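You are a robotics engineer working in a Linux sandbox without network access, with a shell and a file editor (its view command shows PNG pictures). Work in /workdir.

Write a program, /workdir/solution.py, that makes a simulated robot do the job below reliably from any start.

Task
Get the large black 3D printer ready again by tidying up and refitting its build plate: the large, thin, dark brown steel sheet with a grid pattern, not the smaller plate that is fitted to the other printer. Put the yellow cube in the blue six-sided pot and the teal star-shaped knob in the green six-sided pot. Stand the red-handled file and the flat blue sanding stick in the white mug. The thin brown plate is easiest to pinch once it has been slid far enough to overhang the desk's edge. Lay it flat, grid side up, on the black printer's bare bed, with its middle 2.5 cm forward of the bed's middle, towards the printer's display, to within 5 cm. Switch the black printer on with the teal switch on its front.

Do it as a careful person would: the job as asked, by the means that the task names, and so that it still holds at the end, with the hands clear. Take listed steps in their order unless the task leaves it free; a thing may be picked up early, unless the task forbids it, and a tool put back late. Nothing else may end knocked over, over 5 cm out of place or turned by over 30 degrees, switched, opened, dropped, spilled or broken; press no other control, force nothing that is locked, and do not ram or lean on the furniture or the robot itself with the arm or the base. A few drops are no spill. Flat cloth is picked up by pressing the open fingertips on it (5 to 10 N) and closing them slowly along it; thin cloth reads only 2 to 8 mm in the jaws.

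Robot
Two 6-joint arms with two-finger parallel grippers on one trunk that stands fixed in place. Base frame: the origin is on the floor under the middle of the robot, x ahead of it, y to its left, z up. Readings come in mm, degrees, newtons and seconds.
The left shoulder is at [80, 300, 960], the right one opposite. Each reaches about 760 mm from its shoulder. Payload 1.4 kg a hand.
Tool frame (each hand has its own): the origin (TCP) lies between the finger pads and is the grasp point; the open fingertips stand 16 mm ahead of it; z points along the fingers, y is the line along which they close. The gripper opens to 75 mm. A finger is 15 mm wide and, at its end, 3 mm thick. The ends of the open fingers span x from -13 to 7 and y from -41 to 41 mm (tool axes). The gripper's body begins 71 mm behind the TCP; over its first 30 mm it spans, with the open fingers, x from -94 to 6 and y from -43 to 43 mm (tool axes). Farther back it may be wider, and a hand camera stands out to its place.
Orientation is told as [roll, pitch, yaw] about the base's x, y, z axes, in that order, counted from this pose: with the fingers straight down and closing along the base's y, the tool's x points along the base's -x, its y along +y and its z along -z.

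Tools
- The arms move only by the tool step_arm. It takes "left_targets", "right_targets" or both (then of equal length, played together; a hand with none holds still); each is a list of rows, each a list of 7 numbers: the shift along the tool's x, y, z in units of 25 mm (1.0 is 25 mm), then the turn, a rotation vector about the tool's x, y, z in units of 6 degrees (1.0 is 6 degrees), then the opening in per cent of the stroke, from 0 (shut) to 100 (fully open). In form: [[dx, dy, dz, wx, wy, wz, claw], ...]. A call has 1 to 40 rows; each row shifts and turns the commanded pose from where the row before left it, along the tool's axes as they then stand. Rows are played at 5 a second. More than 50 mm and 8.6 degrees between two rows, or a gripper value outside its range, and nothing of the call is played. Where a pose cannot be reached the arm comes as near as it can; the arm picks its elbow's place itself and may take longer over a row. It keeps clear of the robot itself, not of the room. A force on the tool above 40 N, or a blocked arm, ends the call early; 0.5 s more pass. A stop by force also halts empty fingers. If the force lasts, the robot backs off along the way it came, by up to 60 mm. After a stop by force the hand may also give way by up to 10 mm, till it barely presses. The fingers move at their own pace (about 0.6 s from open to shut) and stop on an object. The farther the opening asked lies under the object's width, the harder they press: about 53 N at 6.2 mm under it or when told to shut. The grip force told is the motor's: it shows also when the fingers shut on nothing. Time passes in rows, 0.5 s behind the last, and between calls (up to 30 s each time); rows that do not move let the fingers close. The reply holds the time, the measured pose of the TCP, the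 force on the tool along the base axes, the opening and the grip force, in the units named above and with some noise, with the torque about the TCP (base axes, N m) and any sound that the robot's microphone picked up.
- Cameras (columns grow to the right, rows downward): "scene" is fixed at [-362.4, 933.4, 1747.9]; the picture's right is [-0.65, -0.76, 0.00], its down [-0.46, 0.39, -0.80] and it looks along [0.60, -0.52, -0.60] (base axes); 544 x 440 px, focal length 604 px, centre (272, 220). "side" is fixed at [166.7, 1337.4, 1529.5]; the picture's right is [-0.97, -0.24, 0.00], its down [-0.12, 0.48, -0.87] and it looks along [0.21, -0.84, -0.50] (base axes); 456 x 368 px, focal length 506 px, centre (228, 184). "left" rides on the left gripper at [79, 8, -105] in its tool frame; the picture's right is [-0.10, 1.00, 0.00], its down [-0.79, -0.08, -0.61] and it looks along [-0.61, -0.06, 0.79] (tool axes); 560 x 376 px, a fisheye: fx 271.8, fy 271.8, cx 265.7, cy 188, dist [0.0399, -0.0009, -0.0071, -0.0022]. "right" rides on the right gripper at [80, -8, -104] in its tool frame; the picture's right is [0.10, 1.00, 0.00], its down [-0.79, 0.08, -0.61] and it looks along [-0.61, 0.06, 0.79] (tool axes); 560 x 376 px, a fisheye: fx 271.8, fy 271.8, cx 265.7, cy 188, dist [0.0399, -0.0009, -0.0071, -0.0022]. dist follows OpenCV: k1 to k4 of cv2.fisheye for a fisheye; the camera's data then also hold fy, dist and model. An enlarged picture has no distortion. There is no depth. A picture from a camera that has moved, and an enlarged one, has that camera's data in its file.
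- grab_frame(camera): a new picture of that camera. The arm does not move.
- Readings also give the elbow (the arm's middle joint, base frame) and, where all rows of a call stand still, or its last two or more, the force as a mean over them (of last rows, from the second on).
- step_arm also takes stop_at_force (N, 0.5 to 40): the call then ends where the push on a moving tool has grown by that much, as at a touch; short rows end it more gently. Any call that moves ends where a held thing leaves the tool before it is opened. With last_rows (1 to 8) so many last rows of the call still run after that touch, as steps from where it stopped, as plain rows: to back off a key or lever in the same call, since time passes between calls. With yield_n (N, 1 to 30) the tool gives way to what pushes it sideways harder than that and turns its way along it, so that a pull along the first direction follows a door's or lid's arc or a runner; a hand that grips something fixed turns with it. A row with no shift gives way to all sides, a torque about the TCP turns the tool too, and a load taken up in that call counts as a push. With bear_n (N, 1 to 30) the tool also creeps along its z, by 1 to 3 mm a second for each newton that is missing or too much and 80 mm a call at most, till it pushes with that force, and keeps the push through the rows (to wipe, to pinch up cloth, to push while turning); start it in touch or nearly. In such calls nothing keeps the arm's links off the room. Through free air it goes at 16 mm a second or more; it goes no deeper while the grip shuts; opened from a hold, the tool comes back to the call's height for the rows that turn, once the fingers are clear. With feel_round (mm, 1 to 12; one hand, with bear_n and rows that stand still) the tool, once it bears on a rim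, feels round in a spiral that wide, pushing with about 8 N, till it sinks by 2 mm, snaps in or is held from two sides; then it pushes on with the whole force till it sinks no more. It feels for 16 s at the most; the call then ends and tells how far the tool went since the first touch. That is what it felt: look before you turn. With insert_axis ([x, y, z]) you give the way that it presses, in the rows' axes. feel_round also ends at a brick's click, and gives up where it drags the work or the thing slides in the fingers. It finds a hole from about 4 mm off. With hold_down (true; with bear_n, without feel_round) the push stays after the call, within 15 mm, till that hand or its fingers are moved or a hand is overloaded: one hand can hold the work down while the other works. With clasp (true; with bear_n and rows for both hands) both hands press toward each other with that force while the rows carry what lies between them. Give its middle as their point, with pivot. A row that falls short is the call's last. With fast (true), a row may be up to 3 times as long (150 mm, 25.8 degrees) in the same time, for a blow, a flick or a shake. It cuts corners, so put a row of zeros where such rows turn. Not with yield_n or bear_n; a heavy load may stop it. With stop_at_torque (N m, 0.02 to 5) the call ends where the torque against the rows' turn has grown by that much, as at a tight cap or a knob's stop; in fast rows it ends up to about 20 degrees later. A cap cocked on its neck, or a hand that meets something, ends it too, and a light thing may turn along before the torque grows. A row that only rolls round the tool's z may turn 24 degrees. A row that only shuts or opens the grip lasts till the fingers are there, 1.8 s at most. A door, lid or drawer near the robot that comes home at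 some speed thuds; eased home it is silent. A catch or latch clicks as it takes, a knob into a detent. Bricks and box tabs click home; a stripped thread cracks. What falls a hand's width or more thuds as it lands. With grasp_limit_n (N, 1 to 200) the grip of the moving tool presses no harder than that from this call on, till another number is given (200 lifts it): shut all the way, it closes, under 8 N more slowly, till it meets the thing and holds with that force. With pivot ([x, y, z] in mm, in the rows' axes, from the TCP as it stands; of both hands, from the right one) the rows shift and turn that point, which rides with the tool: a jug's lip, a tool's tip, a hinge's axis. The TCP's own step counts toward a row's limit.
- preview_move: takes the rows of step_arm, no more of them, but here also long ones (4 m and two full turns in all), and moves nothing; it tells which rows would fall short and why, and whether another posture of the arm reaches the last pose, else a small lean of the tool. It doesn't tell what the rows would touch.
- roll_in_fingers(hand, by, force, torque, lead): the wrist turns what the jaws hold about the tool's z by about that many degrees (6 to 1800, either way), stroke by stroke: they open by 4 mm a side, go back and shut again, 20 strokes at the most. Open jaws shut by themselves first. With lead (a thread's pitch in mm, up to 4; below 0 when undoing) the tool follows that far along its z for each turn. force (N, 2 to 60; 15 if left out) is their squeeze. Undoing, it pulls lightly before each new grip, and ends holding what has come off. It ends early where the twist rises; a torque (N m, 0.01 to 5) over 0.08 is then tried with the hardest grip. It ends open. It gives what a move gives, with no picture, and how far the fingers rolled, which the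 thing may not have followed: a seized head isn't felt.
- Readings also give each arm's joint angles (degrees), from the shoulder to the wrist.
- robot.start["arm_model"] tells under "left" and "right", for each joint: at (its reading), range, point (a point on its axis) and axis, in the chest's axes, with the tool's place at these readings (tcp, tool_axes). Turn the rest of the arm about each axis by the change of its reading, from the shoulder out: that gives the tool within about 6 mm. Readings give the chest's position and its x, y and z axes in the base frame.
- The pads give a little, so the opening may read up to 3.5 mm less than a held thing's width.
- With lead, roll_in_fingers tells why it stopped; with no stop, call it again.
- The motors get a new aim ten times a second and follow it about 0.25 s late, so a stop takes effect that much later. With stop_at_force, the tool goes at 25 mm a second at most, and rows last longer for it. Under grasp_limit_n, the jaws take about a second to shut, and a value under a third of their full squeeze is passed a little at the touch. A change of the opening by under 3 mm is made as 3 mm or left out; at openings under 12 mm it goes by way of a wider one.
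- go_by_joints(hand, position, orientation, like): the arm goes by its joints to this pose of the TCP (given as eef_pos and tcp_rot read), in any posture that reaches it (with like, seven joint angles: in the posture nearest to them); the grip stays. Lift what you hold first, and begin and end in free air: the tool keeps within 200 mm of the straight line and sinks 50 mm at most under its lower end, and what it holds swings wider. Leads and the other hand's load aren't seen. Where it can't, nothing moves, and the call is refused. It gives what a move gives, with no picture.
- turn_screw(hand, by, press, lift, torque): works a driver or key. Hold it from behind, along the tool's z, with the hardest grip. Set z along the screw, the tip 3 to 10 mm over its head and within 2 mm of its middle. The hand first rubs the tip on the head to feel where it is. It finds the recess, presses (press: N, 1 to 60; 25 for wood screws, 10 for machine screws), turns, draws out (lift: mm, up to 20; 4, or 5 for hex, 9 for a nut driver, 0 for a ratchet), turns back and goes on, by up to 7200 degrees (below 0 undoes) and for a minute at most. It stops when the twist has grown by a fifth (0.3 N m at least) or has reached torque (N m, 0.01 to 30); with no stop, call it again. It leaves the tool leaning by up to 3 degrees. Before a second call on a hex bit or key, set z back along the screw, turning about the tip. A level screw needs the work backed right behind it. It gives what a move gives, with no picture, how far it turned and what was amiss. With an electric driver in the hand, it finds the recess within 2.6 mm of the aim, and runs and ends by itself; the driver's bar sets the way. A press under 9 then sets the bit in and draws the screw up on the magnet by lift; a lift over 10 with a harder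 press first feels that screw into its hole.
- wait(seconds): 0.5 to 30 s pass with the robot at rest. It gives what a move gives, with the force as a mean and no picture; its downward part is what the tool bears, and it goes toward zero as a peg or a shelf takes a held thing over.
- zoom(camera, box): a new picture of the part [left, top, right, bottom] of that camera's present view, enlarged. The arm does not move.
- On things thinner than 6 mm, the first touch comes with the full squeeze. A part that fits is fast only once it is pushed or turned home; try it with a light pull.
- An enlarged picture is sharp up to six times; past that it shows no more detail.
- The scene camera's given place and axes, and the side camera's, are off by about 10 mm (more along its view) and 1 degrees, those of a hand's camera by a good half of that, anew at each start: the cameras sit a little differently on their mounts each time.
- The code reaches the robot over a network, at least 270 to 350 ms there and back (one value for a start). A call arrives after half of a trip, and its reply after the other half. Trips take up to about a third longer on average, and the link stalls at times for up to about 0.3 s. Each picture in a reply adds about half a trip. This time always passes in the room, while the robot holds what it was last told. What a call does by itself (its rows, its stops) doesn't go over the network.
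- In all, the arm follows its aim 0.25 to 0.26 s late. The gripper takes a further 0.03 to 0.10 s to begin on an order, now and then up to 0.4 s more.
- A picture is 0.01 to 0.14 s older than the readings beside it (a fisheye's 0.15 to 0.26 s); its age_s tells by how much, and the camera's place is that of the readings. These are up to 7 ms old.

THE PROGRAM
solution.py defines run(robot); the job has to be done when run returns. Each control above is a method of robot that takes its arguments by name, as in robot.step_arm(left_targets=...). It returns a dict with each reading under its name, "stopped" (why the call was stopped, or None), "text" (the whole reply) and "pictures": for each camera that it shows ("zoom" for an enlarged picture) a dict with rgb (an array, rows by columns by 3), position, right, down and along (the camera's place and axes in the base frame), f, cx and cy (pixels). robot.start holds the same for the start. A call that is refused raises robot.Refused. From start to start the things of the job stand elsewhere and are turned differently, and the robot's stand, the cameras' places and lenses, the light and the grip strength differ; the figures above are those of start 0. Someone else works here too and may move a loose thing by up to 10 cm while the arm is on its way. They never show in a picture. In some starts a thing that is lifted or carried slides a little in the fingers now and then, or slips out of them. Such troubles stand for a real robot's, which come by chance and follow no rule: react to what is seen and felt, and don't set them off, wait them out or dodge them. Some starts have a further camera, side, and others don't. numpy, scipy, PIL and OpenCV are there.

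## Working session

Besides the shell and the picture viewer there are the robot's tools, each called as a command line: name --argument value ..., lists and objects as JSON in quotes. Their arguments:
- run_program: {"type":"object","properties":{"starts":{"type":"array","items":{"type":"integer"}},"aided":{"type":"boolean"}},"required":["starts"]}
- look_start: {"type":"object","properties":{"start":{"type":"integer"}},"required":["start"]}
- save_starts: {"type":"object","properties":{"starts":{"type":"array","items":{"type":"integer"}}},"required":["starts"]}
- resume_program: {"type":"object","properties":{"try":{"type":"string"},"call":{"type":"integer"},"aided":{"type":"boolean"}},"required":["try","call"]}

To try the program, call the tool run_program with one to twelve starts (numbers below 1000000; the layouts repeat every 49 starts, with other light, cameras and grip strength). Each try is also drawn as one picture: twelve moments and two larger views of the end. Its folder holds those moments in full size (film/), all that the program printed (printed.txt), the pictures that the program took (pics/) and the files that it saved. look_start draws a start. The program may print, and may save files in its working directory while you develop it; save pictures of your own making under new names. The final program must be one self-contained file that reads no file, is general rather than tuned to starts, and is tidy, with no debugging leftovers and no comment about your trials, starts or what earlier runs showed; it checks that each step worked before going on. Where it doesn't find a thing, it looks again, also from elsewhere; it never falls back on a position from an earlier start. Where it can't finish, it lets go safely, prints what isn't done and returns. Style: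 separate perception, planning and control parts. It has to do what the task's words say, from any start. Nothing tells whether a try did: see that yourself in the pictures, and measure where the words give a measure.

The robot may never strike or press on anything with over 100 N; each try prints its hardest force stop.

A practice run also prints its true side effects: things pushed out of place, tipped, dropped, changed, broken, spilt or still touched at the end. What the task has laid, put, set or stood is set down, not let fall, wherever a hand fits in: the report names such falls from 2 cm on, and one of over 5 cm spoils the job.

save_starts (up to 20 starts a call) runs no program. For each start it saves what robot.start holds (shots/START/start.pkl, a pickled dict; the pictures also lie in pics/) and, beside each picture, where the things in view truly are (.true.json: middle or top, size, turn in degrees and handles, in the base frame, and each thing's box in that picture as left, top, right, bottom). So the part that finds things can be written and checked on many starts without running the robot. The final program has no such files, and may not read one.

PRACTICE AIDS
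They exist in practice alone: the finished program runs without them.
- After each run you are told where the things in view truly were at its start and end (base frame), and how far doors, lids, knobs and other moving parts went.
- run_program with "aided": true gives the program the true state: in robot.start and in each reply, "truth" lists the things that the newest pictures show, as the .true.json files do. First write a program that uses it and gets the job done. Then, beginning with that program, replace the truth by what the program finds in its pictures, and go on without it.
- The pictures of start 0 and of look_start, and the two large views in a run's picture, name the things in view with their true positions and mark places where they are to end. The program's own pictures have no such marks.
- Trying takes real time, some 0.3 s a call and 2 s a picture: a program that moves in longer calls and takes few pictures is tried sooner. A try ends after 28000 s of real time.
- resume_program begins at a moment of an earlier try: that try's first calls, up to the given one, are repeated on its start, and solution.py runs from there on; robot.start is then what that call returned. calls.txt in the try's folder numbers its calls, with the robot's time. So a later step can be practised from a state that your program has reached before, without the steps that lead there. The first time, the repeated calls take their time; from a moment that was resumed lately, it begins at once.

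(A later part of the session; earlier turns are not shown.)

run_program --starts '[215,216,217,218,219,220,221,222,223,224,225,226]' --aided true

```text
start 215: the program ran to its end; ended at 298 s after 157 calls; force stops 0; side effects: none; picture: runs/023_start215/film.png
truly, at the start (base frame, mm): test cube middle [455.0, 181.0, 754.0], turned -90.0 degrees; printed plant pot middle [432.0, 307.0, 768.0], turned 80.0 degrees; printed star knob middle [455.0, 111.0, 753.0], turned -90.0 degrees; printed plant pot middle [465.0, 433.0, 768.0], turned -80.0 degrees; hand file middle [335.0, 126.0, 747.0], turned -90.0 degrees; mug middle [638.0, 427.0, 787.0], turned 22.0 degrees; sanding stick middle [390.0, 131.0, 745.0], turned -90.0 degrees; build plate middle [388.0, 101.0, 746.0], turned -90.0 degrees; portal printer bed compartment top [628.0, -490.0, 885.0], turned -90.0 degrees; portal printer power switch middle [355.0, -358.0, 794.0], slid to 0.0 (shut 0.0, open 14.0); portal printer print button middle [361.0, -545.0, 796.0], slid to -0.0 (shut 0.0, open 3.0); left desk unit top drawer middle [478.0, 400.0, 627.0], slid to 0.0 (shut 0.0, open 400.0); portal printer heat button middle [361.0, -585.0, 796.0], slid to -0.0 (shut 0.0, open 3.0); portal printer bed middle [640.0, -490.0, 875.0], slid to -70.0 (shut -70.0, open 90.0); portal printer level button middle [361.0, -625.0, 796.0], slid to -0.0 (shut 0.0, open 3.0); middle desk unit top drawer middle [478.0, 32.0, 627.0], slid to 0.0 (shut 0.0, open 400.0)
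truly, at the end (base frame, mm): test cube middle [427.0, 307.0, 756.0], turned -84.0 degrees; printed plant pot middle [432.0, 307.0, 768.0], turned 80.0 degrees; printed star knob middle [464.0, 433.0, 756.0], turned -49.0 degrees; printed plant pot middle [465.0, 433.0, 768.0], turned -80.0 degrees; hand file middle [613.0, 409.0, 814.0], turned 61.0 degrees; mug middle [638.0, 427.0, 787.0], turned 22.0 degrees; sanding stick middle [607.0, 429.0, 817.0], turned 28.0 degrees; build plate middle [604.0, -491.0, 891.0], turned -90.0 degrees; portal printer bed compartment top [628.0, -490.0, 885.0], turned -90.0 degrees; portal printer power switch middle [355.0, -372.0, 794.0], slid to 14.0 (shut 0.0, open 14.0); portal printer print button middle [361.0, -545.0, 796.0], slid to -0.0 (shut 0.0, open 3.0); portal printer heat button middle [361.0, -585.0, 796.0], slid to -0.0 (shut 0.0, open 3.0); portal printer level button middle [361.0, -625.0, 796.0], slid to -0.0 (shut 0.0, open 3.0); portal printer print head middle [549.0, -620.0, 1198.0], slid to 130.0 (shut -135.0, open 135.0); portal printer gantry middle [568.0, -507.0, 1195.0], slid to 250.0 (shut 0.0, open 250.0); filament spool middle [425.0, -868.0, 858.0], turned -172.0 degrees
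truly, parts that move: portal printer power switch slides from 0 (shut) to 14 (open) mm: 0 at the start, 0 to 14 on the way, 14 at the end; portal printer print button slides from 0 (shut) to 3 (open) mm: -0 at the start, -0 to -0 on the way, -0 at the end; left desk unit top drawer slides from 0 (shut) to 400 (open) mm: 0 at the start, 0 to 0 on the way, 0 at the end; portal printer heat button slides from 0 (shut) to 3 (open) mm: -0 at the start, -0 to -0 on the way, -0 at the end; portal printer bed slides from -70 (shut) to 90 (open) mm: -70 at the start, -70 to -70 on the way, -70 at the end; portal printer level button slides from 0 (shut) to 3 (open) mm: -0 at the start, -0 to -0 on the way, -0 at the end; middle desk unit top drawer slides from 0 (shut) to 400 (open) mm: 0 at the start, 0 to 0 on the way, 0 at the end; portal printer gantry slides from 0 (shut) to 250 (open) mm: 250 at the start, 250 to 250 on the way, 250 at the end
All done.
time 297.8

start 216: the program ran to its end; ended at 305 s after 156 calls; force stops 0; side effects: none; picture: runs/023_start216/film.png
truly, at the start (base frame, mm): test cube middle [605.0, 307.0, 754.0], turned -90.0 degrees; printed plant pot middle [456.0, 469.0, 768.0], turned -78.0 degrees; printed star knob middle [605.0, 237.0, 753.0], turned -90.0 degrees; printed plant pot middle [637.0, 532.0, 768.0], turned 34.0 degrees; hand file middle [485.0, 252.0, 747.0], turned -90.0 degrees; mug middle [766.0, 333.0, 787.0], turned 23.0 degrees; sanding stick middle [540.0, 257.0, 745.0], turned -90.0 degrees; build plate middle [538.0, 227.0, 746.0], turned -90.0 degrees; portal printer bed compartment top [778.0, -240.0, 885.0], turned -90.0 degrees; portal printer power switch middle [505.0,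 -108.0, 794.0], slid to 0.0 (shut 0.0, open 14.0); portal printer print button middle [511.0, -295.0, 796.0], slid to -0.0 (shut 0.0, open 3.0); portal printer heat button middle [511.0, -335.0, 796.0], slid to -0.0 (shut 0.0, open 3.0); portal printer level button middle [511.0, -375.0, 796.0], slid to -0.0 (shut 0.0, open 3.0); filament spool middle [575.0, -618.0, 858.0], turned -172.0 degrees; spool stand front roller middle [521.0, -626.0, 762.0], turned to 0.4 degrees (shut 0.0, open 360.0); spool stand middle [575.0, -618.0, 760.0], turned -82.0 degrees
truly, at the end (base frame, mm): test cube middle [455.0, 469.0, 756.0], turned -68.0 degrees; printed plant pot middle [456.0, 470.0, 768.0], turned -79.0 degrees; printed star knob middle [636.0, 532.0, 756.0], turned -45.0 degrees; printed plant pot middle [636.0, 532.0, 768.0], turned 34.0 degrees; hand file middle [751.0, 310.0, 817.0], turned 75.0 degrees; mug middle [766.0, 333.0, 787.0], turned 23.0 degrees; sanding stick middle [736.0, 317.0, 817.0], turned -160.0 degrees; build plate middle [745.0, -242.0, 892.0], turned -90.0 degrees; portal printer bed compartment top [778.0, -240.0, 885.0], turned -90.0 degrees; filament spool middle [575.0, -618.0, 858.0], turned -172.0 degrees; spool stand front roller middle [521.0, -626.0, 762.0], turned to 0.4 degrees (shut 0.0, open 360.0); portal printer level button middle [511.0, -375.0, 796.0], slid to -0.0 (shut 0.0, open 3.0); portal printer heat button middle [511.0, -335.0, 796.0], slid to -0.0 (shut 0.0, open 3.0); portal printer print button middle [511.0, -295.0, 796.0], slid to -0.0 (shut 0.0, open 3.0); spool stand middle [575.0, -618.0, 760.0], turned -82.0 degrees
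truly, parts that move: portal printer power switch slides from 0 (shut) to 14 (open) mm: 0 at the start, 0 to 14 on the way, 14 at the end; portal printer print button slides from 0 (shut) to 3 (open) mm: -0 at the start, -0 to -0 on the way, -0 at the end; portal printer heat button slides from 0 (shut) to 3 (open) mm: -0 at the start, -0 to -0 on the way, -0 at the end; portal printer level button slides from 0 (shut) to 3 (open) mm: -0 at the start, -0 to -0 on the way, -0 at the end; spool stand front roller turns from 0 (shut) to 360 (open) degrees: 0.4 at the start, 0.4 to 0.4 on the way, 0.4 at the end; portal printer print head slides from -135 (shut) to 135 (open) mm: 130 at the start, 130 to 130 on the way, 130 at the end; portal printer gantry slides from 0 (shut) to 250 (open) mm: 250 at the start, 250 to 250 on the way, 250 at the end; middle desk unit top drawer slides from 0 (shut) to 400 (open) mm: 0 at the start, 0 to 0 on the way, 0 at the end
All done.
time 304.6

start 217: the program ran to its end; ended at 286 s after 149 calls; force stops 0; side effects: none; picture: runs/023_start217/film.png
truly, at the start (base frame, mm): test cube middle [597.0, 210.0, 754.0], turned -90.0 degrees; printed plant pot middle [411.0, 373.0, 768.0], turned -166.0 degrees; printed star knob middle [597.0, 140.0, 753.0], turned -90.0 degrees; printed plant pot middle [534.0, 451.0, 768.0], turned -149.0 degrees; hand file middle [477.0, 155.0, 747.0], turned -90.0 degrees; mug middle [747.0, 317.0, 787.0], turned 71.0 degrees; sanding stick middle [532.0, 160.0, 745.0], turned -90.0 degrees; build plate middle [530.0, 130.0, 746.0], turned -90.0 degrees; portal printer bed compartment top [728.0, -290.0, 885.0], turned -90.0 degrees; portal printer power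 switch middle [455.0, -158.0, 794.0], slid to 0.0 (shut 0.0, open 14.0); portal printer print button middle [461.0, -345.0, 796.0], slid to -0.0 (shut 0.0, open 3.0); portal printer heat button middle [461.0, -385.0, 796.0], slid to -0.0 (shut 0.0, open 3.0); portal printer level button middle [461.0, -425.0, 796.0], slid to -0.0 (shut 0.0, open 3.0); middle desk unit top drawer middle [578.0, 232.0, 627.0], slid to 0.0 (shut 0.0, open 400.0); portal printer bed middle [740.0, -290.0, 875.0], slid to -70.0 (shut -70.0, open 90.0); filament spool middle [525.0, -668.0, 858.0], turned -172.0 degrees
truly, at the end (base frame, mm): test cube middle [407.0, 372.0, 756.0], turned -74.0 degrees; printed plant pot middle [411.0, 373.0, 768.0], turned -166.0 degrees; printed star knob middle [533.0, 450.0, 756.0], turned -56.0 degrees; printed plant pot middle [534.0, 451.0, 768.0], turned -149.0 degrees; hand file middle [729.0, 294.0, 814.0], turned 34.0 degrees; mug middle [747.0, 317.0, 787.0], turned 71.0 degrees; sanding stick middle [731.0, 321.0, 817.0], turned -80.0 degrees; build plate middle [691.0, -290.0, 891.0], turned -89.0 degrees; portal printer bed compartment top [728.0, -290.0, 885.0], turned -90.0 degrees; portal printer power switch middle [455.0, -172.0, 794.0], slid to 14.0 (shut 0.0, open 14.0); portal printer level button middle [461.0, -425.0, 796.0], slid to -0.0 (shut 0.0, open 3.0); portal printer heat button middle [461.0, -385.0, 796.0], slid to -0.0 (shut 0.0, open 3.0); filament spool middle [525.0, -668.0, 858.0], turned -172.0 degrees; spool stand front roller middle [471.0, -676.0, 762.0], turned to 0.4 degrees (shut 0.0, open 360.0); portal printer print button middle [461.0, -345.0, 796.0], slid to -0.0 (shut 0.0, open 3.0); spool stand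 middle [525.0, -668.0, 760.0], turned -82.0 degrees
truly, parts that move: portal printer power switch slides from 0 (shut) to 14 (open) mm: 0 at the start, 0 to 14 on the way, 14 at the end; portal printer print button slides from 0 (shut) to 3 (open) mm: -0 at the start, -0 to -0 on the way, -0 at the end; portal printer heat button slides from 0 (shut) to 3 (open) mm: -0 at the start, -0 to -0 on the way, -0 at the end; portal printer level button slides from 0 (shut) to 3 (open) mm: -0 at the start, -0 to -0 on the way, -0 at the end; middle desk unit top drawer slides from 0 (shut) to 400 (open) mm: 0 at the start, 0 to 0 on the way, 0 at the end; portal printer bed slides from -70 (shut) to 90 (open) mm: -70 at the start, -70 to -70 on the way, -70 at the end; portal printer gantry slides from 0 (shut) to 250 (open) mm: 250 at the start, 250 to 250 on the way, 250 at the end; portal printer print head slides from -135 (shut) to 135 (open) mm: 130 at the start, 130 to 130 on the way, 130 at the end
All done.
time 285.6

start 218: the program ran to its end; ended at 872 s after 459 calls; force stops 0; side effects: none; picture: runs/023_start218/film.png
truly, at the start (base frame, mm): test cube middle [505.0, 368.0, 754.0], turned -90.0 degrees; printed plant pot middle [359.0, 572.0, 768.0], turned 111.0 degrees; printed star knob middle [505.0, 298.0, 753.0], turned -90.0 degrees; printed plant pot middle [479.0, 587.0, 768.0], turned -133.0 degrees; hand file middle [385.0, 313.0, 747.0], turned -90.0 degrees; mug middle [695.0, 438.0, 787.0], turned -153.0 degrees; sanding stick middle [440.0, 318.0, 745.0], turned -90.0 degrees; build plate middle [438.0, 288.0, 746.0], turned -90.0 degrees; portal printer bed compartment top [678.0, -290.0, 885.0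], turned -90.0 degrees; portal printer power switch middle [405.0, -158.0, 794.0], slid to 0.0 (shut 0.0, open 14.0); portal printer print button middle [411.0, -345.0, 796.0], slid to -0.0 (shut 0.0, open 3.0); portal printer heat button middle [411.0, -385.0, 796.0], slid to -0.0 (shut 0.0, open 3.0); portal printer level button middle [411.0, -425.0, 796.0], slid to -0.0 (shut 0.0, open 3.0); portal printer bed middle [690.0, -290.0, 875.0], slid to -70.0 (shut -70.0, open 90.0); middle desk unit top drawer middle [528.0, 232.0, 627.0], slid to 0.0 (shut 0.0, open 400.0); filament spool middle [475.0, -668.0, 858.0], turned -172.0 degrees
truly, at the end (base frame, mm): test cube middle [356.0, 571.0, 756.0], turned -48.0 degrees; printed plant pot middle [359.0, 573.0, 768.0], turned 111.0 degrees; printed star knob middle [479.0, 585.0, 756.0], turned -53.0 degrees; printed plant pot middle [478.0, 585.0, 768.0], turned -133.0 degrees; hand file middle [486.0, 248.0, 747.0], turned -121.0 degrees; mug middle [695.0, 438.0, 787.0], turned -153.0 degrees; sanding stick middle [461.0, 285.0, 745.0], turned -122.0 degrees; build plate middle [441.0, 289.0, 746.0], turned -90.0 degrees; portal printer bed compartment top [678.0, -290.0, 885.0], turned -90.0 degrees; portal printer power switch middle [405.0, -172.0, 794.0], slid to 14.0 (shut 0.0, open 14.0); portal printer level button middle [411.0, -425.0, 796.0], slid to -0.0 (shut 0.0, open 3.0); filament spool middle [475.0, -668.0, 858.0], turned -172.0 degrees; portal printer heat button middle [411.0, -385.0, 796.0], slid to -0.0 (shut 0.0, open 3.0); spool stand front roller middle [421.0, -676.0, 762.0], turned to 0.4 degrees (shut 0.0, open 360.0); portal printer print button middle [411.0, -345.0, 796.0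], slid to -0.0 (shut 0.0, open 3.0); spool stand middle [475.0, -668.0, 760.0], turned -82.0 degrees
truly, parts that move: portal printer power switch slides from 0 (shut) to 14 (open) mm: 0 at the start, 0 to 14 on the way, 14 at the end; portal printer print button slides from 0 (shut) to 3 (open) mm: -0 at the start, -0 to -0 on the way, -0 at the end; portal printer heat button slides from 0 (shut) to 3 (open) mm: -0 at the start, -0 to -0 on the way, -0 at the end; portal printer level button slides from 0 (shut) to 3 (open) mm: -0 at the start, -0 to -0 on the way, -0 at the end; portal printer bed slides from -70 (shut) to 90 (open) mm: -70 at the start, -70 to -70 on the way, -70 at the end; middle desk unit top drawer slides from 0 (shut) to 400 (open) mm: 0 at the start, 0 to 0 on the way, 0 at the end; portal printer gantry slides from 0 (shut) to 250 (open) mm: 250 at the start, 250 to 250 on the way, 250 at the end; portal printer print head slides from -135 (shut) to 135 (open) mm: 130 at the start, 130 to 130 on the way, 130 at the end
Trouble: the file does not go into the mug.
Trouble: the file does not go into the mug.
Trouble: the file does not go into the mug.
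Trouble: the file does not go into the mug.
Trouble: the file does not go into the mug.
Trouble: the sanding stick does not go into the mug.
Trouble: the sanding stick does not go into the mug.
Trouble: the sanding stick does not go into the mug.
Trouble: the sanding stick does not go into the mug.
Trouble: the sanding stick does not go into the mug.
Not done: the file is not in the white mug; the sanding stick is not in the white mug; the plate is not in its place on the bed.
time 871.4

start 219: the program ran to its end; ended at 590 s after 290 calls; force stops 0; side effects: none; picture: runs/023_start219/film.png
truly, at the start (base frame, mm): test cube middle [555.0, 316.0, 754.0], turned -90.0 degrees; printed plant pot middle [410.0, 490.0, 768.0], turned 9.0 degrees; printed star knob middle [555.0, 246.0, 753.0], turned -90.0 degrees; printed plant pot middle [519.0, 443.0, 768.0], turned 94.0 degrees; hand file middle [435.0, 261.0, 747.0], turned -90.0 degrees; mug middle [677.0, 482.0, 787.0], turned 150.0 degrees; sanding stick middle [490.0, 266.0, 745.0], turned -90.0 degrees; build plate middle [488.0, 236.0, 746.0], turned -90.0 degrees; portal printer bed compartment top [728.0, -340.0, 885.0], turned -90.0 degrees; portal printer power switch middle [455.0, -208.0, 794.0], slid to 0.0 (shut 0.0, open 14.0); portal printer print button middle [461.0, -395.0, 796.0], slid to -0.0 (shut 0.0, open 3.0); portal printer heat button middle [461.0, -435.0, 796.0], slid to -0.0 (shut 0.0, open 3.0); portal printer level button middle [461.0, -475.0, 796.0], slid to -0.0 (shut 0.0, open 3.0); desk light power switch middle [371.0, 843.0, 694.0], slid to 14.0 (shut 0.0, open 14.0); portal printer bed middle [740.0, -340.0, 875.0], slid to -70.0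 (shut -70.0, open 90.0); portal printer gantry middle [668.0, -357.0, 1195.0], slid to 250.0 (shut 0.0, open 250.0)
truly, at the end (base frame, mm): test cube middle [410.0, 488.0, 756.0], turned -64.0 degrees; printed plant pot middle [410.0, 489.0, 768.0], turned 10.0 degrees; printed star knob middle [518.0, 440.0, 756.0], turned -65.0 degrees; printed plant pot middle [518.0, 442.0, 768.0], turned 93.0 degrees; hand file middle [683.0, 462.0, 814.0], turned 65.0 degrees; mug middle [677.0, 482.0, 787.0], turned 150.0 degrees; sanding stick middle [460.0, 240.0, 745.0], turned 111.0 degrees; build plate middle [494.0, 236.0, 746.0], turned -90.0 degrees; portal printer bed compartment top [728.0, -340.0, 885.0], turned -90.0 degrees; portal printer power switch middle [455.0, -222.0, 794.0], slid to 14.0 (shut 0.0, open 14.0); portal printer level button middle [461.0, -475.0, 796.0], slid to -0.0 (shut 0.0, open 3.0); portal printer heat button middle [461.0, -435.0, 796.0], slid to -0.0 (shut 0.0, open 3.0); portal printer print button middle [461.0, -395.0, 796.0], slid to -0.0 (shut 0.0, open 3.0); filament spool middle [525.0, -718.0, 858.0], turned -172.0 degrees; spool stand middle [525.0, -718.0, 760.0], turned -82.0 degrees; portal printer print head middle [649.0, -470.0, 1198.0], slid to 130.0 (shut -135.0, open 135.0)
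truly, parts that move: portal printer power switch slides from 0 (shut) to 14 (open) mm: 0 at the start, 0 to 14 on the way, 14 at the end; portal printer print button slides from 0 (shut) to 3 (open) mm: -0 at the start, -0 to -0 on the way, -0 at the end; portal printer heat button slides from 0 (shut) to 3 (open) mm: -0 at the start, -0 to -0 on the way, -0 at the end; portal printer level button slides from 0 (shut) to 3 (open) mm: -0 at the start, -0 to -0 on the way, -0 at the end; desk light power switch slides from 0 (shut) to 14 (open) mm: 14 at the start, 14 to 14 on the way, 14 at the end; portal printer bed slides from -70 (shut) to 90 (open) mm: -70 at the start, -70 to -70 on the way, -70 at the end; portal printer gantry slides from 0 (shut) to 250 (open) mm: 250 at the start, 250 to 250 on the way, 250 at the end; portal printer print head slides from -135 (shut) to 135 (open) mm: 130 at the start, 130 to 130 on the way, 130 at the end
Trouble: the sanding stick does not go into the mug.
Trouble: the sanding stick does not go into the mug.
Trouble: the sanding stick does not go into the mug.
Trouble: the sanding stick does not go into the mug.
Trouble: the sanding stick does not go into the mug.
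Not done: the sanding stick is not in the white mug; the plate is not in its place on the bed.
time 589.0

start 220: the program ran to its end; ended at 359 s after 185 calls; force stops 0; side effects: none; picture: runs/023_start220/film.png
truly, at the start (base frame, mm): test cube middle [505.0, 327.0, 754.0], turned -90.0 degrees; printed plant pot middle [354.0, 554.0, 768.0], turned -29.0 degrees; printed star knob middle [505.0, 257.0, 753.0], turned -90.0 degrees; printed plant pot middle [499.0, 553.0, 768.0], turned -22.0 degrees; hand file middle [385.0, 272.0, 747.0], turned -90.0 degrees; mug middle [634.0, 508.0, 787.0], turned -74.0 degrees; sanding stick middle [440.0, 277.0, 745.0], turned -90.0 degrees; build plate middle [438.0, 247.0, 746.0], turned -90.0 degrees; portal printer bed compartment top [678.0, -290.0, 885.0], turned -90.0 degrees; portal printer power switch middle [405.0, -158.0, 794.0], slid to 0.0 (shut 0.0, open 14.0); portal printer print button middle [411.0, -345.0, 796.0], slid to -0.0 (shut 0.0, open 3.0); portal printer heat button middle [411.0, -385.0, 796.0], slid to -0.0 (shut 0.0, open 3.0); portal printer level button middle [411.0, -425.0, 796.0], slid to -0.0 (shut 0.0, open 3.0); portal printer bed middle [690.0, -290.0, 875.0], slid to -70.0 (shut -70.0, open 90.0); desk light power switch middle [321.0, 893.0, 694.0], slid to 14.0 (shut 0.0, open 14.0); filament spool middle [475.0, -668.0, 858.0], turned -172.0 degrees
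truly, at the end (base frame, mm): test cube middle [354.0, 554.0, 756.0], turned -50.0 degrees; printed plant pot middle [354.0, 554.0, 768.0], turned -29.0 degrees; printed star knob middle [499.0, 553.0, 756.0], turned -53.0 degrees; printed plant pot middle [499.0, 553.0, 768.0], turned -22.0 degrees; hand file middle [640.0, 516.0, 815.0], turned 126.0 degrees; mug middle [634.0, 507.0, 787.0], turned -73.0 degrees; sanding stick middle [620.0, 518.0, 817.0], turned -54.0 degrees; build plate middle [653.0, -291.0, 891.0], turned -90.0 degrees; portal printer bed compartment top [678.0, -290.0, 885.0], turned -90.0 degrees; portal printer level button middle [411.0, -425.0, 796.0], slid to -0.0 (shut 0.0, open 3.0); filament spool middle [475.0, -668.0, 858.0], turned -172.0 degrees; portal printer heat button middle [411.0, -385.0, 796.0], slid to -0.0 (shut 0.0, open 3.0); spool stand front roller middle [421.0, -676.0, 762.0], turned to 0.4 degrees (shut 0.0, open 360.0); portal printer print button middle [411.0, -345.0, 796.0], slid to -0.0 (shut 0.0, open 3.0); spool stand middle [475.0, -668.0, 760.0], turned -82.0 degrees; portal printer print head middle [599.0, -420.0, 1198.0], slid to 130.0 (shut -135.0, open 135.0)
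truly, parts that move: portal printer power switch slides from 0 (shut) to 14 (open) mm: 0 at the start, 0 to 14 on the way, 14 at the end; portal printer print button slides from 0 (shut) to 3 (open) mm: -0 at the start, -0 to -0 on the way, -0 at the end; portal printer heat button slides from 0 (shut) to 3 (open) mm: -0 at the start, -0 to -0 on the way, -0 at the end; portal printer level button slides from 0 (shut) to 3 (open) mm: -0 at the start, -0 to -0 on the way, -0 at the end; portal printer bed slides from -70 (shut) to 90 (open) mm: -70 at the start, -70 to -70 on the way, -70 at the end; desk light power switch slides from 0 (shut) to 14 (open) mm: 14 at the start, 14 to 14 on the way, 14 at the end; portal printer gantry slides from 0 (shut) to 250 (open) mm: 250 at the start, 250 to 250 on the way, 250 at the end; portal printer print head slides from -135 (shut) to 135 (open) mm: 130 at the start, 130 to 130 on the way, 130 at the end
Trouble: the left arm did not get there: it fell short.
Trouble while letting go: the left arm did not get there: it fell short.
Trouble: the sanding stick is not to be seen.
All done.
time 358.4

start 221: the program ran to its end; ended at 278 s after 144 calls; force stops 0; side effects: none; picture: runs/023_start221/film.png
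truly, at the start (base frame, mm): test cube middle [505.0, 194.0, 754.0], turned -90.0 degrees; printed plant pot middle [372.0, 399.0, 768.0], turned 18.0 degrees; printed star knob middle [505.0, 124.0, 753.0], turned -90.0 degrees; printed plant pot middle [477.0, 367.0, 768.0], turned 150.0 degrees; hand file middle [385.0, 139.0, 747.0], turned -90.0 degrees; mug middle [697.0, 447.0, 787.0], turned 113.0 degrees; sanding stick middle [440.0, 144.0, 745.0], turned -90.0 degrees; build plate middle [438.0, 114.0, 746.0], turned -90.0 degrees; portal printer power switch middle [405.0, -308.0, 794.0], slid to 0.0 (shut 0.0, open 14.0); portal printer print button middle [411.0, -495.0, 796.0], slid to -0.0 (shut 0.0, open 3.0); portal printer heat button middle [411.0, -535.0, 796.0], slid to -0.0 (shut 0.0, open 3.0); portal printer level button middle [411.0, -575.0, 796.0], slid to -0.0 (shut 0.0, open 3.0); left desk unit top drawer middle [528.0, 450.0, 627.0], slid to 0.0 (shut 0.0, open 400.0); portal printer bed middle [690.0, -440.0, 875.0], slid to -70.0 (shut -70.0, open 90.0); middle desk unit top drawer middle [528.0, 82.0, 627.0], slid to 0.0 (shut 0.0, open 400.0); left desk unit fourth drawer middle [528.0, 450.0, 525.0], slid to 0.0 (shut 0.0, open 400.0)
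truly, at the end (base frame, mm): test cube middle [371.0, 397.0, 756.0], turned -64.0 degrees; printed plant pot middle [372.0, 399.0, 768.0], turned 17.0 degrees; printed star knob middle [476.0, 367.0, 756.0], turned -61.0 degrees; printed plant pot middle [477.0, 367.0, 768.0], turned 150.0 degrees; hand file middle [693.0, 423.0, 814.0], turned 44.0 degrees; mug middle [697.0, 447.0, 787.0], turned 113.0 degrees; sanding stick middle [697.0, 449.0, 817.0], turned 142.0 degrees; build plate middle [649.0, -440.0, 891.0], turned -90.0 degrees; portal printer bed compartment top [678.0, -440.0, 885.0], turned -90.0 degrees; portal printer power switch middle [405.0, -322.0, 794.0], slid to 14.0 (shut 0.0, open 14.0); portal printer heat button middle [411.0, -535.0, 796.0], slid to -0.0 (shut 0.0, open 3.0); portal printer level button middle [411.0, -575.0, 796.0], slid to -0.0 (shut 0.0, open 3.0); portal printer print button middle [411.0, -495.0, 796.0], slid to -0.0 (shut 0.0, open 3.0); filament spool middle [475.0, -818.0, 858.0], turned -172.0 degrees; portal printer print head middle [599.0, -570.0, 1198.0], slid to 130.0 (shut -135.0, open 135.0); portal printer gantry middle [618.0, -457.0, 1195.0], slid to 250.0 (shut 0.0, open 250.0)
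truly, parts that move: portal printer power switch slides from 0 (shut) to 14 (open) mm: 0 at the start, 0 to 14 on the way, 14 at the end; portal printer print button slides from 0 (shut) to 3 (open) mm: -0 at the start, -0 to -0 on the way, -0 at the end; portal printer heat button slides from 0 (shut) to 3 (open) mm: -0 at the start, -0 to -0 on the way, -0 at the end; portal printer level button slides from 0 (shut) to 3 (open) mm: -0 at the start, -0 to -0 on the way, -0 at the end; left desk unit top drawer slides from 0 (shut) to 400 (open) mm: 0 at the start, 0 to 0 on the way, 0 at the end; portal printer bed slides from -70 (shut) to 90 (open) mm: -70 at the start, -70 to -70 on the way, -70 at the end; middle desk unit top drawer slides from 0 (shut) to 400 (open) mm: 0 at the start, 0 to 0 on the way, 0 at the end; left desk unit fourth drawer slides from 0 (shut) to 400 (open) mm: 0 at the start, 0 to 0 on the way, 0 at the end
All done.
time 277.1

start 222: the program ran to its end; ended at 295 s after 154 calls; force stops 0; side effects: none; picture: runs/023_start222/film.png
truly, at the start (base frame, mm): test cube middle [555.0, 129.0, 754.0], turned -90.0 degrees; printed plant pot middle [404.0, 294.0, 768.0], turned 178.0 degrees; printed star knob middle [555.0, 59.0, 753.0], turned -90.0 degrees; printed plant pot middle [513.0, 362.0, 768.0], turned 150.0 degrees; hand file middle [435.0, 74.0, 747.0], turned -90.0 degrees; mug middle [763.0, 323.0, 787.0], turned -159.0 degrees; sanding stick middle [490.0, 79.0, 745.0], turned -90.0 degrees; build plate middle [488.0, 49.0, 746.0], turned -90.0 degrees; portal printer bed compartment top [728.0, -490.0, 885.0], turned -90.0 degrees; portal printer print button middle [461.0, -545.0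, 796.0], slid to -0.0 (shut 0.0, open 3.0); portal printer heat button middle [461.0, -585.0, 796.0], slid to -0.0 (shut 0.0, open 3.0); left desk unit top drawer middle [578.0, 400.0, 627.0], slid to 0.0 (shut 0.0, open 400.0); portal printer level button middle [461.0, -625.0, 796.0], slid to -0.0 (shut 0.0, open 3.0); portal printer bed middle [740.0, -490.0, 875.0], slid to -70.0 (shut -70.0, open 90.0); middle desk unit top drawer middle [578.0, 32.0, 627.0], slid to 0.0 (shut 0.0, open 400.0); left desk unit fourth drawer middle [578.0, 400.0, 525.0], slid to 0.0 (shut 0.0, open 400.0)
truly, at the end (base frame, mm): test cube middle [400.0, 295.0, 756.0], turned -94.0 degrees; printed plant pot middle [404.0, 294.0, 768.0], turned 178.0 degrees; printed star knob middle [512.0, 362.0, 756.0], turned -57.0 degrees; printed plant pot middle [513.0, 362.0, 768.0], turned 150.0 degrees; hand file middle [769.0, 321.0, 814.0], turned 44.0 degrees; mug middle [762.0, 322.0, 787.0], turned -156.0 degrees; sanding stick middle [752.0, 334.0, 817.0], turned 2.0 degrees; build plate middle [694.0, -490.0, 891.0], turned -91.0 degrees; portal printer bed compartment top [728.0, -490.0, 885.0], turned -90.0 degrees; portal printer power switch middle [455.0, -372.0, 794.0], slid to 14.0 (shut 0.0, open 14.0); portal printer print button middle [461.0, -545.0, 796.0], slid to -0.0 (shut 0.0, open 3.0); portal printer heat button middle [461.0, -585.0, 796.0], slid to -0.0 (shut 0.0, open 3.0); portal printer level button middle [461.0, -625.0, 796.0], slid to -0.0 (shut 0.0, open 3.0); filament spool middle [525.0, -868.0, 858.0], turned -172.0 degrees
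truly, parts that move: portal printer print button slides from 0 (shut) to 3 (open) mm: -0 at the start, -0 to -0 on the way, -0 at the end; portal printer heat button slides from 0 (shut) to 3 (open) mm: -0 at the start, -0 to -0 on the way, -0 at the end; left desk unit top drawer slides from 0 (shut) to 400 (open) mm: 0 at the start, 0 to 0 on the way, 0 at the end; portal printer level button slides from 0 (shut) to 3 (open) mm: -0 at the start, -0 to -0 on the way, -0 at the end; portal printer bed slides from -70 (shut) to 90 (open) mm: -70 at the start, -70 to -70 on the way, -70 at the end; middle desk unit top drawer slides from 0 (shut) to 400 (open) mm: 0 at the start, 0 to 0 on the way, 0 at the end; left desk unit fourth drawer slides from 0 (shut) to 400 (open) mm: 0 at the start, 0 to 0 on the way, 0 at the end; portal printer gantry slides from 0 (shut) to 250 (open) mm: 250 at the start, 250 to 250 on the way, 250 at the end
All done.
time 294.8

start 223: the program ran to its end; ended at 275 s after 143 calls; force stops 0; side effects: none; picture: runs/023_start223/film.png
truly, at the start (base frame, mm): test cube middle [555.0, 283.0, 754.0], turned -90.0 degrees; printed plant pot middle [461.0, 517.0, 768.0], turned 7.0 degrees; printed star knob middle [555.0, 213.0, 753.0], turned -90.0 degrees; printed plant pot middle [587.0, 531.0, 768.0], turned 174.0 degrees; hand file middle [435.0, 228.0, 747.0], turned -90.0 degrees; mug middle [720.0, 387.0, 787.0], turned -2.0 degrees; sanding stick middle [490.0, 233.0, 745.0], turned -90.0 degrees; build plate middle [488.0, 203.0, 746.0], turned -90.0 degrees; portal printer bed compartment top [728.0, -340.0, 885.0], turned -90.0 degrees; portal printer power switch middle [455.0, -208.0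, 794.0], slid to 0.0 (shut 0.0, open 14.0); portal printer print button middle [461.0, -395.0, 796.0], slid to -0.0 (shut 0.0, open 3.0); portal printer heat button middle [461.0, -435.0, 796.0], slid to -0.0 (shut 0.0, open 3.0); portal printer level button middle [461.0, -475.0, 796.0], slid to -0.0 (shut 0.0, open 3.0); middle desk unit top drawer middle [578.0, 182.0, 627.0], slid to 0.0 (shut 0.0, open 400.0); portal printer bed middle [740.0, -340.0, 875.0], slid to -70.0 (shut -70.0, open 90.0); left desk unit top drawer middle [578.0, 550.0, 627.0], slid to 0.0 (shut 0.0, open 400.0)
truly, at the end (base frame, mm): test cube middle [465.0, 515.0, 756.0], turned -60.0 degrees; printed plant pot middle [463.0, 517.0, 768.0], turned 7.0 degrees; printed star knob middle [586.0, 531.0, 756.0], turned -61.0 degrees; printed plant pot middle [587.0, 531.0, 768.0], turned 174.0 degrees; hand file middle [692.0, 379.0, 814.0], turned 42.0 degrees; mug middle [720.0, 387.0, 787.0], turned -2.0 degrees; sanding stick middle [686.0, 397.0, 817.0], turned 2.0 degrees; build plate middle [694.0, -344.0, 893.0], turned -91.0 degrees; portal printer bed compartment top [728.0, -340.0, 885.0], turned -90.0 degrees; portal printer power switch middle [455.0, -222.0, 794.0], slid to 14.0 (shut 0.0, open 14.0); portal printer level button middle [461.0, -475.0, 796.0], slid to -0.0 (shut 0.0, open 3.0); portal printer heat button middle [461.0, -435.0, 796.0], slid to -0.0 (shut 0.0, open 3.0); portal printer print button middle [461.0, -395.0, 796.0], slid to -0.0 (shut 0.0, open 3.0); filament spool middle [525.0, -718.0, 858.0], turned -172.0 degrees; spool stand front roller middle [471.0, -726.0, 762.0], turned to 0.4 degrees (shut 0.0, open 360.0); spool stand middle [525.0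, -718.0, 760.0], turned -82.0 degrees
truly, parts that move: portal printer power switch slides from 0 (shut) to 14 (open) mm: 0 at the start, 0 to 14 on the way, 14 at the end; portal printer print button slides from 0 (shut) to 3 (open) mm: -0 at the start, -0 to -0 on the way, -0 at the end; portal printer heat button slides from 0 (shut) to 3 (open) mm: -0 at the start, -0 to -0 on the way, -0 at the end; portal printer level button slides from 0 (shut) to 3 (open) mm: -0 at the start, -0 to -0 on the way, -0 at the end; middle desk unit top drawer slides from 0 (shut) to 400 (open) mm: 0 at the start, 0 to 0 on the way, 0 at the end; portal printer bed slides from -70 (shut) to 90 (open) mm: -70 at the start, -70 to -70 on the way, -70 at the end; left desk unit top drawer slides from 0 (shut) to 400 (open) mm: 0 at the start, 0 to 0 on the way, 0 at the end; portal printer gantry slides from 0 (shut) to 250 (open) mm: 250 at the start, 250 to 250 on the way, 250 at the end
All done.
time 274.2

start 224: the program ran to its end; ended at 290 s after 155 calls; force stops 0; side effects: none; picture: runs/023_start224/film.png
truly, at the start (base frame, mm): test cube middle [555.0, 299.0, 754.0], turned -90.0 degrees; printed plant pot middle [406.0, 530.0, 768.0], turned -174.0 degrees; printed star knob middle [555.0, 229.0, 753.0], turned -90.0 degrees; printed plant pot middle [564.0, 535.0, 768.0], turned 30.0 degrees; hand file middle [435.0, 244.0, 747.0], turned -90.0 degrees; mug middle [770.0, 423.0, 787.0], turned -55.0 degrees; sanding stick middle [490.0, 249.0, 745.0], turned -90.0 degrees; build plate middle [488.0, 219.0, 746.0], turned -90.0 degrees; portal printer bed compartment top [728.0, -240.0, 885.0], turned -90.0 degrees; portal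 printer power switch middle [455.0, -108.0, 794.0], slid to 0.0 (shut 0.0, open 14.0); portal printer print button middle [461.0, -295.0, 796.0], slid to -0.0 (shut 0.0, open 3.0); portal printer heat button middle [461.0, -335.0, 796.0], slid to -0.0 (shut 0.0, open 3.0); portal printer level button middle [461.0, -375.0, 796.0], slid to -0.0 (shut 0.0, open 3.0); middle desk unit top drawer middle [578.0, 282.0, 627.0], slid to 0.0 (shut 0.0, open 400.0); filament spool middle [525.0, -618.0, 858.0], turned -172.0 degrees; portal printer bed middle [740.0, -240.0, 875.0], slid to -70.0 (shut -70.0, open 90.0)
truly, at the end (base frame, mm): test cube middle [401.0, 525.0, 756.0], turned -57.0 degrees; printed plant pot middle [406.0, 529.0, 768.0], turned -173.0 degrees; printed star knob middle [563.0, 535.0, 756.0], turned -56.0 degrees; printed plant pot middle [564.0, 535.0, 768.0], turned 30.0 degrees; hand file middle [747.0, 432.0, 814.0], turned 40.0 degrees; mug middle [770.0, 423.0, 787.0], turned -55.0 degrees; sanding stick middle [747.0, 451.0, 817.0], turned -52.0 degrees; build plate middle [696.0, -243.0, 893.0], turned -89.0 degrees; portal printer bed compartment top [728.0, -240.0, 885.0], turned -90.0 degrees; filament spool middle [525.0, -618.0, 858.0], turned -172.0 degrees; spool stand front roller middle [471.0, -626.0, 762.0], turned to 0.4 degrees (shut 0.0, open 360.0); portal printer level button middle [461.0, -375.0, 796.0], slid to -0.0 (shut 0.0, open 3.0); portal printer heat button middle [461.0, -335.0, 796.0], slid to -0.0 (shut 0.0, open 3.0); spool stand middle [525.0, -618.0, 760.0], turned -82.0 degrees; portal printer print button middle [461.0, -295.0, 796.0], slid to -0.0 (shut 0.0, open 3.0)
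truly, parts that move: portal printer power switch slides from 0 (shut) to 14 (open) mm: 0 at the start, 0 to 14 on the way, 14 at the end; portal printer print button slides from 0 (shut) to 3 (open) mm: -0 at the start, -0 to -0 on the way, -0 at the end; portal printer heat button slides from 0 (shut) to 3 (open) mm: -0 at the start, -0 to -0 on the way, -0 at the end; portal printer level button slides from 0 (shut) to 3 (open) mm: -0 at the start, -0 to -0 on the way, -0 at the end; middle desk unit top drawer slides from 0 (shut) to 400 (open) mm: 0 at the start, 0 to 0 on the way, 0 at the end; portal printer bed slides from -70 (shut) to 90 (open) mm: -70 at the start, -70 to -70 on the way, -70 at the end; portal printer print head slides from -135 (shut) to 135 (open) mm: 130 at the start, 130 to 130 on the way, 130 at the end; portal printer gantry slides from 0 (shut) to 250 (open) mm: 250 at the start, 250 to 250 on the way, 250 at the end
All done.
time 289.1

start 225: the program ran to its end; ended at 279 s after 143 calls; force stops 0; side effects: none; picture: runs/023_start225/film.png
truly, at the start (base frame, mm): test cube middle [505.0, 317.0, 754.0], turned -90.0 degrees; printed plant pot middle [359.0, 471.0, 768.0], turned 60.0 degrees; printed star knob middle [505.0, 247.0, 753.0], turned -90.0 degrees; printed plant pot middle [477.0, 527.0, 768.0], turned 14.0 degrees; hand file middle [385.0, 262.0, 747.0], turned -90.0 degrees; mug middle [671.0, 387.0, 787.0], turned -18.0 degrees; sanding stick middle [440.0, 267.0, 745.0], turned -90.0 degrees; build plate middle [438.0, 237.0, 746.0], turned -90.0 degrees; portal printer bed compartment top [678.0, -290.0, 885.0], turned -90.0 degrees; portal printer power switch middle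 [405.0, -158.0, 794.0], slid to 0.0 (shut 0.0, open 14.0); portal printer print button middle [411.0, -345.0, 796.0], slid to -0.0 (shut 0.0, open 3.0); portal printer heat button middle [411.0, -385.0, 796.0], slid to -0.0 (shut 0.0, open 3.0); portal printer level button middle [411.0, -425.0, 796.0], slid to -0.0 (shut 0.0, open 3.0); portal printer bed middle [690.0, -290.0, 875.0], slid to -70.0 (shut -70.0, open 90.0); desk light power switch middle [321.0, 893.0, 694.0], slid to 14.0 (shut 0.0, open 14.0); filament spool middle [475.0, -668.0, 858.0], turned -172.0 degrees
truly, at the end (base frame, mm): test cube middle [359.0, 469.0, 756.0], turned -61.0 degrees; printed plant pot middle [359.0, 471.0, 768.0], turned 61.0 degrees; printed star knob middle [477.0, 526.0, 756.0], turned -56.0 degrees; printed plant pot middle [477.0, 527.0, 768.0], turned 14.0 degrees; hand file middle [644.0, 383.0, 814.0], turned 45.0 degrees; mug middle [671.0, 387.0, 787.0], turned -18.0 degrees; sanding stick middle [642.0, 406.0, 817.0], turned -17.0 degrees; build plate middle [651.0, -289.0, 891.0], turned -90.0 degrees; portal printer bed compartment top [678.0, -290.0, 885.0], turned -90.0 degrees; portal printer level button middle [411.0, -425.0, 796.0], slid to -0.0 (shut 0.0, open 3.0); filament spool middle [475.0, -668.0, 858.0], turned -172.0 degrees; portal printer heat button middle [411.0, -385.0, 796.0], slid to -0.0 (shut 0.0, open 3.0); spool stand front roller middle [421.0, -676.0, 762.0], turned to 0.4 degrees (shut 0.0, open 360.0); portal printer print button middle [411.0, -345.0, 796.0], slid to -0.0 (shut 0.0, open 3.0); spool stand middle [475.0, -668.0, 760.0], turned -82.0 degrees; portal printer print head middle [599.0, -420.0, 1198.0], slid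 to 130.0 (shut -135.0, open 135.0)
truly, parts that move: portal printer power switch slides from 0 (shut) to 14 (open) mm: 0 at the start, 0 to 14 on the way, 14 at the end; portal printer print button slides from 0 (shut) to 3 (open) mm: -0 at the start, -0 to -0 on the way, -0 at the end; portal printer heat button slides from 0 (shut) to 3 (open) mm: -0 at the start, -0 to -0 on the way, -0 at the end; portal printer level button slides from 0 (shut) to 3 (open) mm: -0 at the start, -0 to -0 on the way, -0 at the end; portal printer bed slides from -70 (shut) to 90 (open) mm: -70 at the start, -70 to -70 on the way, -70 at the end; desk light power switch slides from 0 (shut) to 14 (open) mm: 14 at the start, 14 to 14 on the way, 14 at the end; portal printer gantry slides from 0 (shut) to 250 (open) mm: 250 at the start, 250 to 250 on the way, 250 at the end; portal printer print head slides from -135 (shut) to 135 (open) mm: 130 at the start, 130 to 130 on the way, 130 at the end
All done.
time 278.4

start 226: the program ran to its end; ended at 317 s after 167 calls; force stops 0; side effects: none; picture: runs/023_start226/film.png
truly, at the start (base frame, mm): test cube middle [555.0, 171.0, 754.0], turned -90.0 degrees; printed plant pot middle [453.0, 423.0, 768.0], turned -63.0 degrees; printed star knob middle [555.0, 101.0, 753.0], turned -90.0 degrees; printed plant pot middle [599.0, 380.0, 768.0], turned -75.0 degrees; hand file middle [435.0, 116.0, 747.0], turned -90.0 degrees; mug middle [803.0, 340.0, 787.0], turned 73.0 degrees; sanding stick middle [490.0, 121.0, 745.0], turned -90.0 degrees; build plate middle [488.0, 91.0, 746.0], turned -90.0 degrees; portal printer bed compartment top [728.0, -240.0, 885.0], turned -90.0 degrees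; portal printer power switch middle [455.0, -108.0, 794.0], slid to 0.0 (shut 0.0, open 14.0); portal printer print button middle [461.0, -295.0, 796.0], slid to -0.0 (shut 0.0, open 3.0); portal printer heat button middle [461.0, -335.0, 796.0], slid to -0.0 (shut 0.0, open 3.0); portal printer level button middle [461.0, -375.0, 796.0], slid to -0.0 (shut 0.0, open 3.0); middle desk unit top drawer middle [578.0, 282.0, 627.0], slid to 0.0 (shut 0.0, open 400.0); filament spool middle [525.0, -618.0, 858.0], turned -172.0 degrees; portal printer bed middle [740.0, -240.0, 875.0], slid to -70.0 (shut -70.0, open 90.0)
truly, at the end (base frame, mm): test cube middle [453.0, 421.0, 756.0], turned -70.0 degrees; printed plant pot middle [453.0, 423.0, 768.0], turned -63.0 degrees; printed star knob middle [598.0, 380.0, 756.0], turned -63.0 degrees; printed plant pot middle [599.0, 380.0, 768.0], turned -75.0 degrees; hand file middle [787.0, 333.0, 817.0], turned -53.0 degrees; mug middle [803.0, 340.0, 787.0], turned 71.0 degrees; sanding stick middle [810.0, 314.0, 814.0], turned 116.0 degrees; build plate middle [697.0, -243.0, 893.0], turned -91.0 degrees; portal printer bed compartment top [728.0, -240.0, 885.0], turned -90.0 degrees; portal printer power switch middle [455.0, -122.0, 794.0], slid to 14.0 (shut 0.0, open 14.0); filament spool middle [525.0, -618.0, 858.0], turned -172.0 degrees; spool stand front roller middle [471.0, -626.0, 762.0], turned to 0.4 degrees (shut 0.0, open 360.0); portal printer level button middle [461.0, -375.0, 796.0], slid to -0.0 (shut 0.0, open 3.0); portal printer heat button middle [461.0, -335.0, 796.0], slid to -0.0 (shut 0.0, open 3.0); spool stand middle [525.0, -618.0, 760.0], turned -82.0 degrees; portal printer print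 button middle [461.0, -295.0, 796.0], slid to -0.0 (shut 0.0, open 3.0)
truly, parts that move: portal printer power switch slides from 0 (shut) to 14 (open) mm: 0 at the start, 0 to 14 on the way, 14 at the end; portal printer print button slides from 0 (shut) to 3 (open) mm: -0 at the start, -0 to -0 on the way, -0 at the end; portal printer heat button slides from 0 (shut) to 3 (open) mm: -0 at the start, -0 to -0 on the way, -0 at the end; portal printer level button slides from 0 (shut) to 3 (open) mm: -0 at the start, -0 to -0 on the way, -0 at the end; middle desk unit top drawer slides from 0 (shut) to 400 (open) mm: 0 at the start, 0 to 0 on the way, 0 at the end; portal printer bed slides from -70 (shut) to 90 (open) mm: -70 at the start, -70 to -70 on the way, -70 at the end; portal printer print head slides from -135 (shut) to 135 (open) mm: 130 at the start, 130 to 130 on the way, 130 at the end; portal printer gantry slides from 0 (shut) to 250 (open) mm: 250 at the start, 250 to 250 on the way, 250 at the end
Trouble: the right arm did not get there: it fell short.
Trouble: the right arm did not get there: it fell short.
All done.
time 316.4
```

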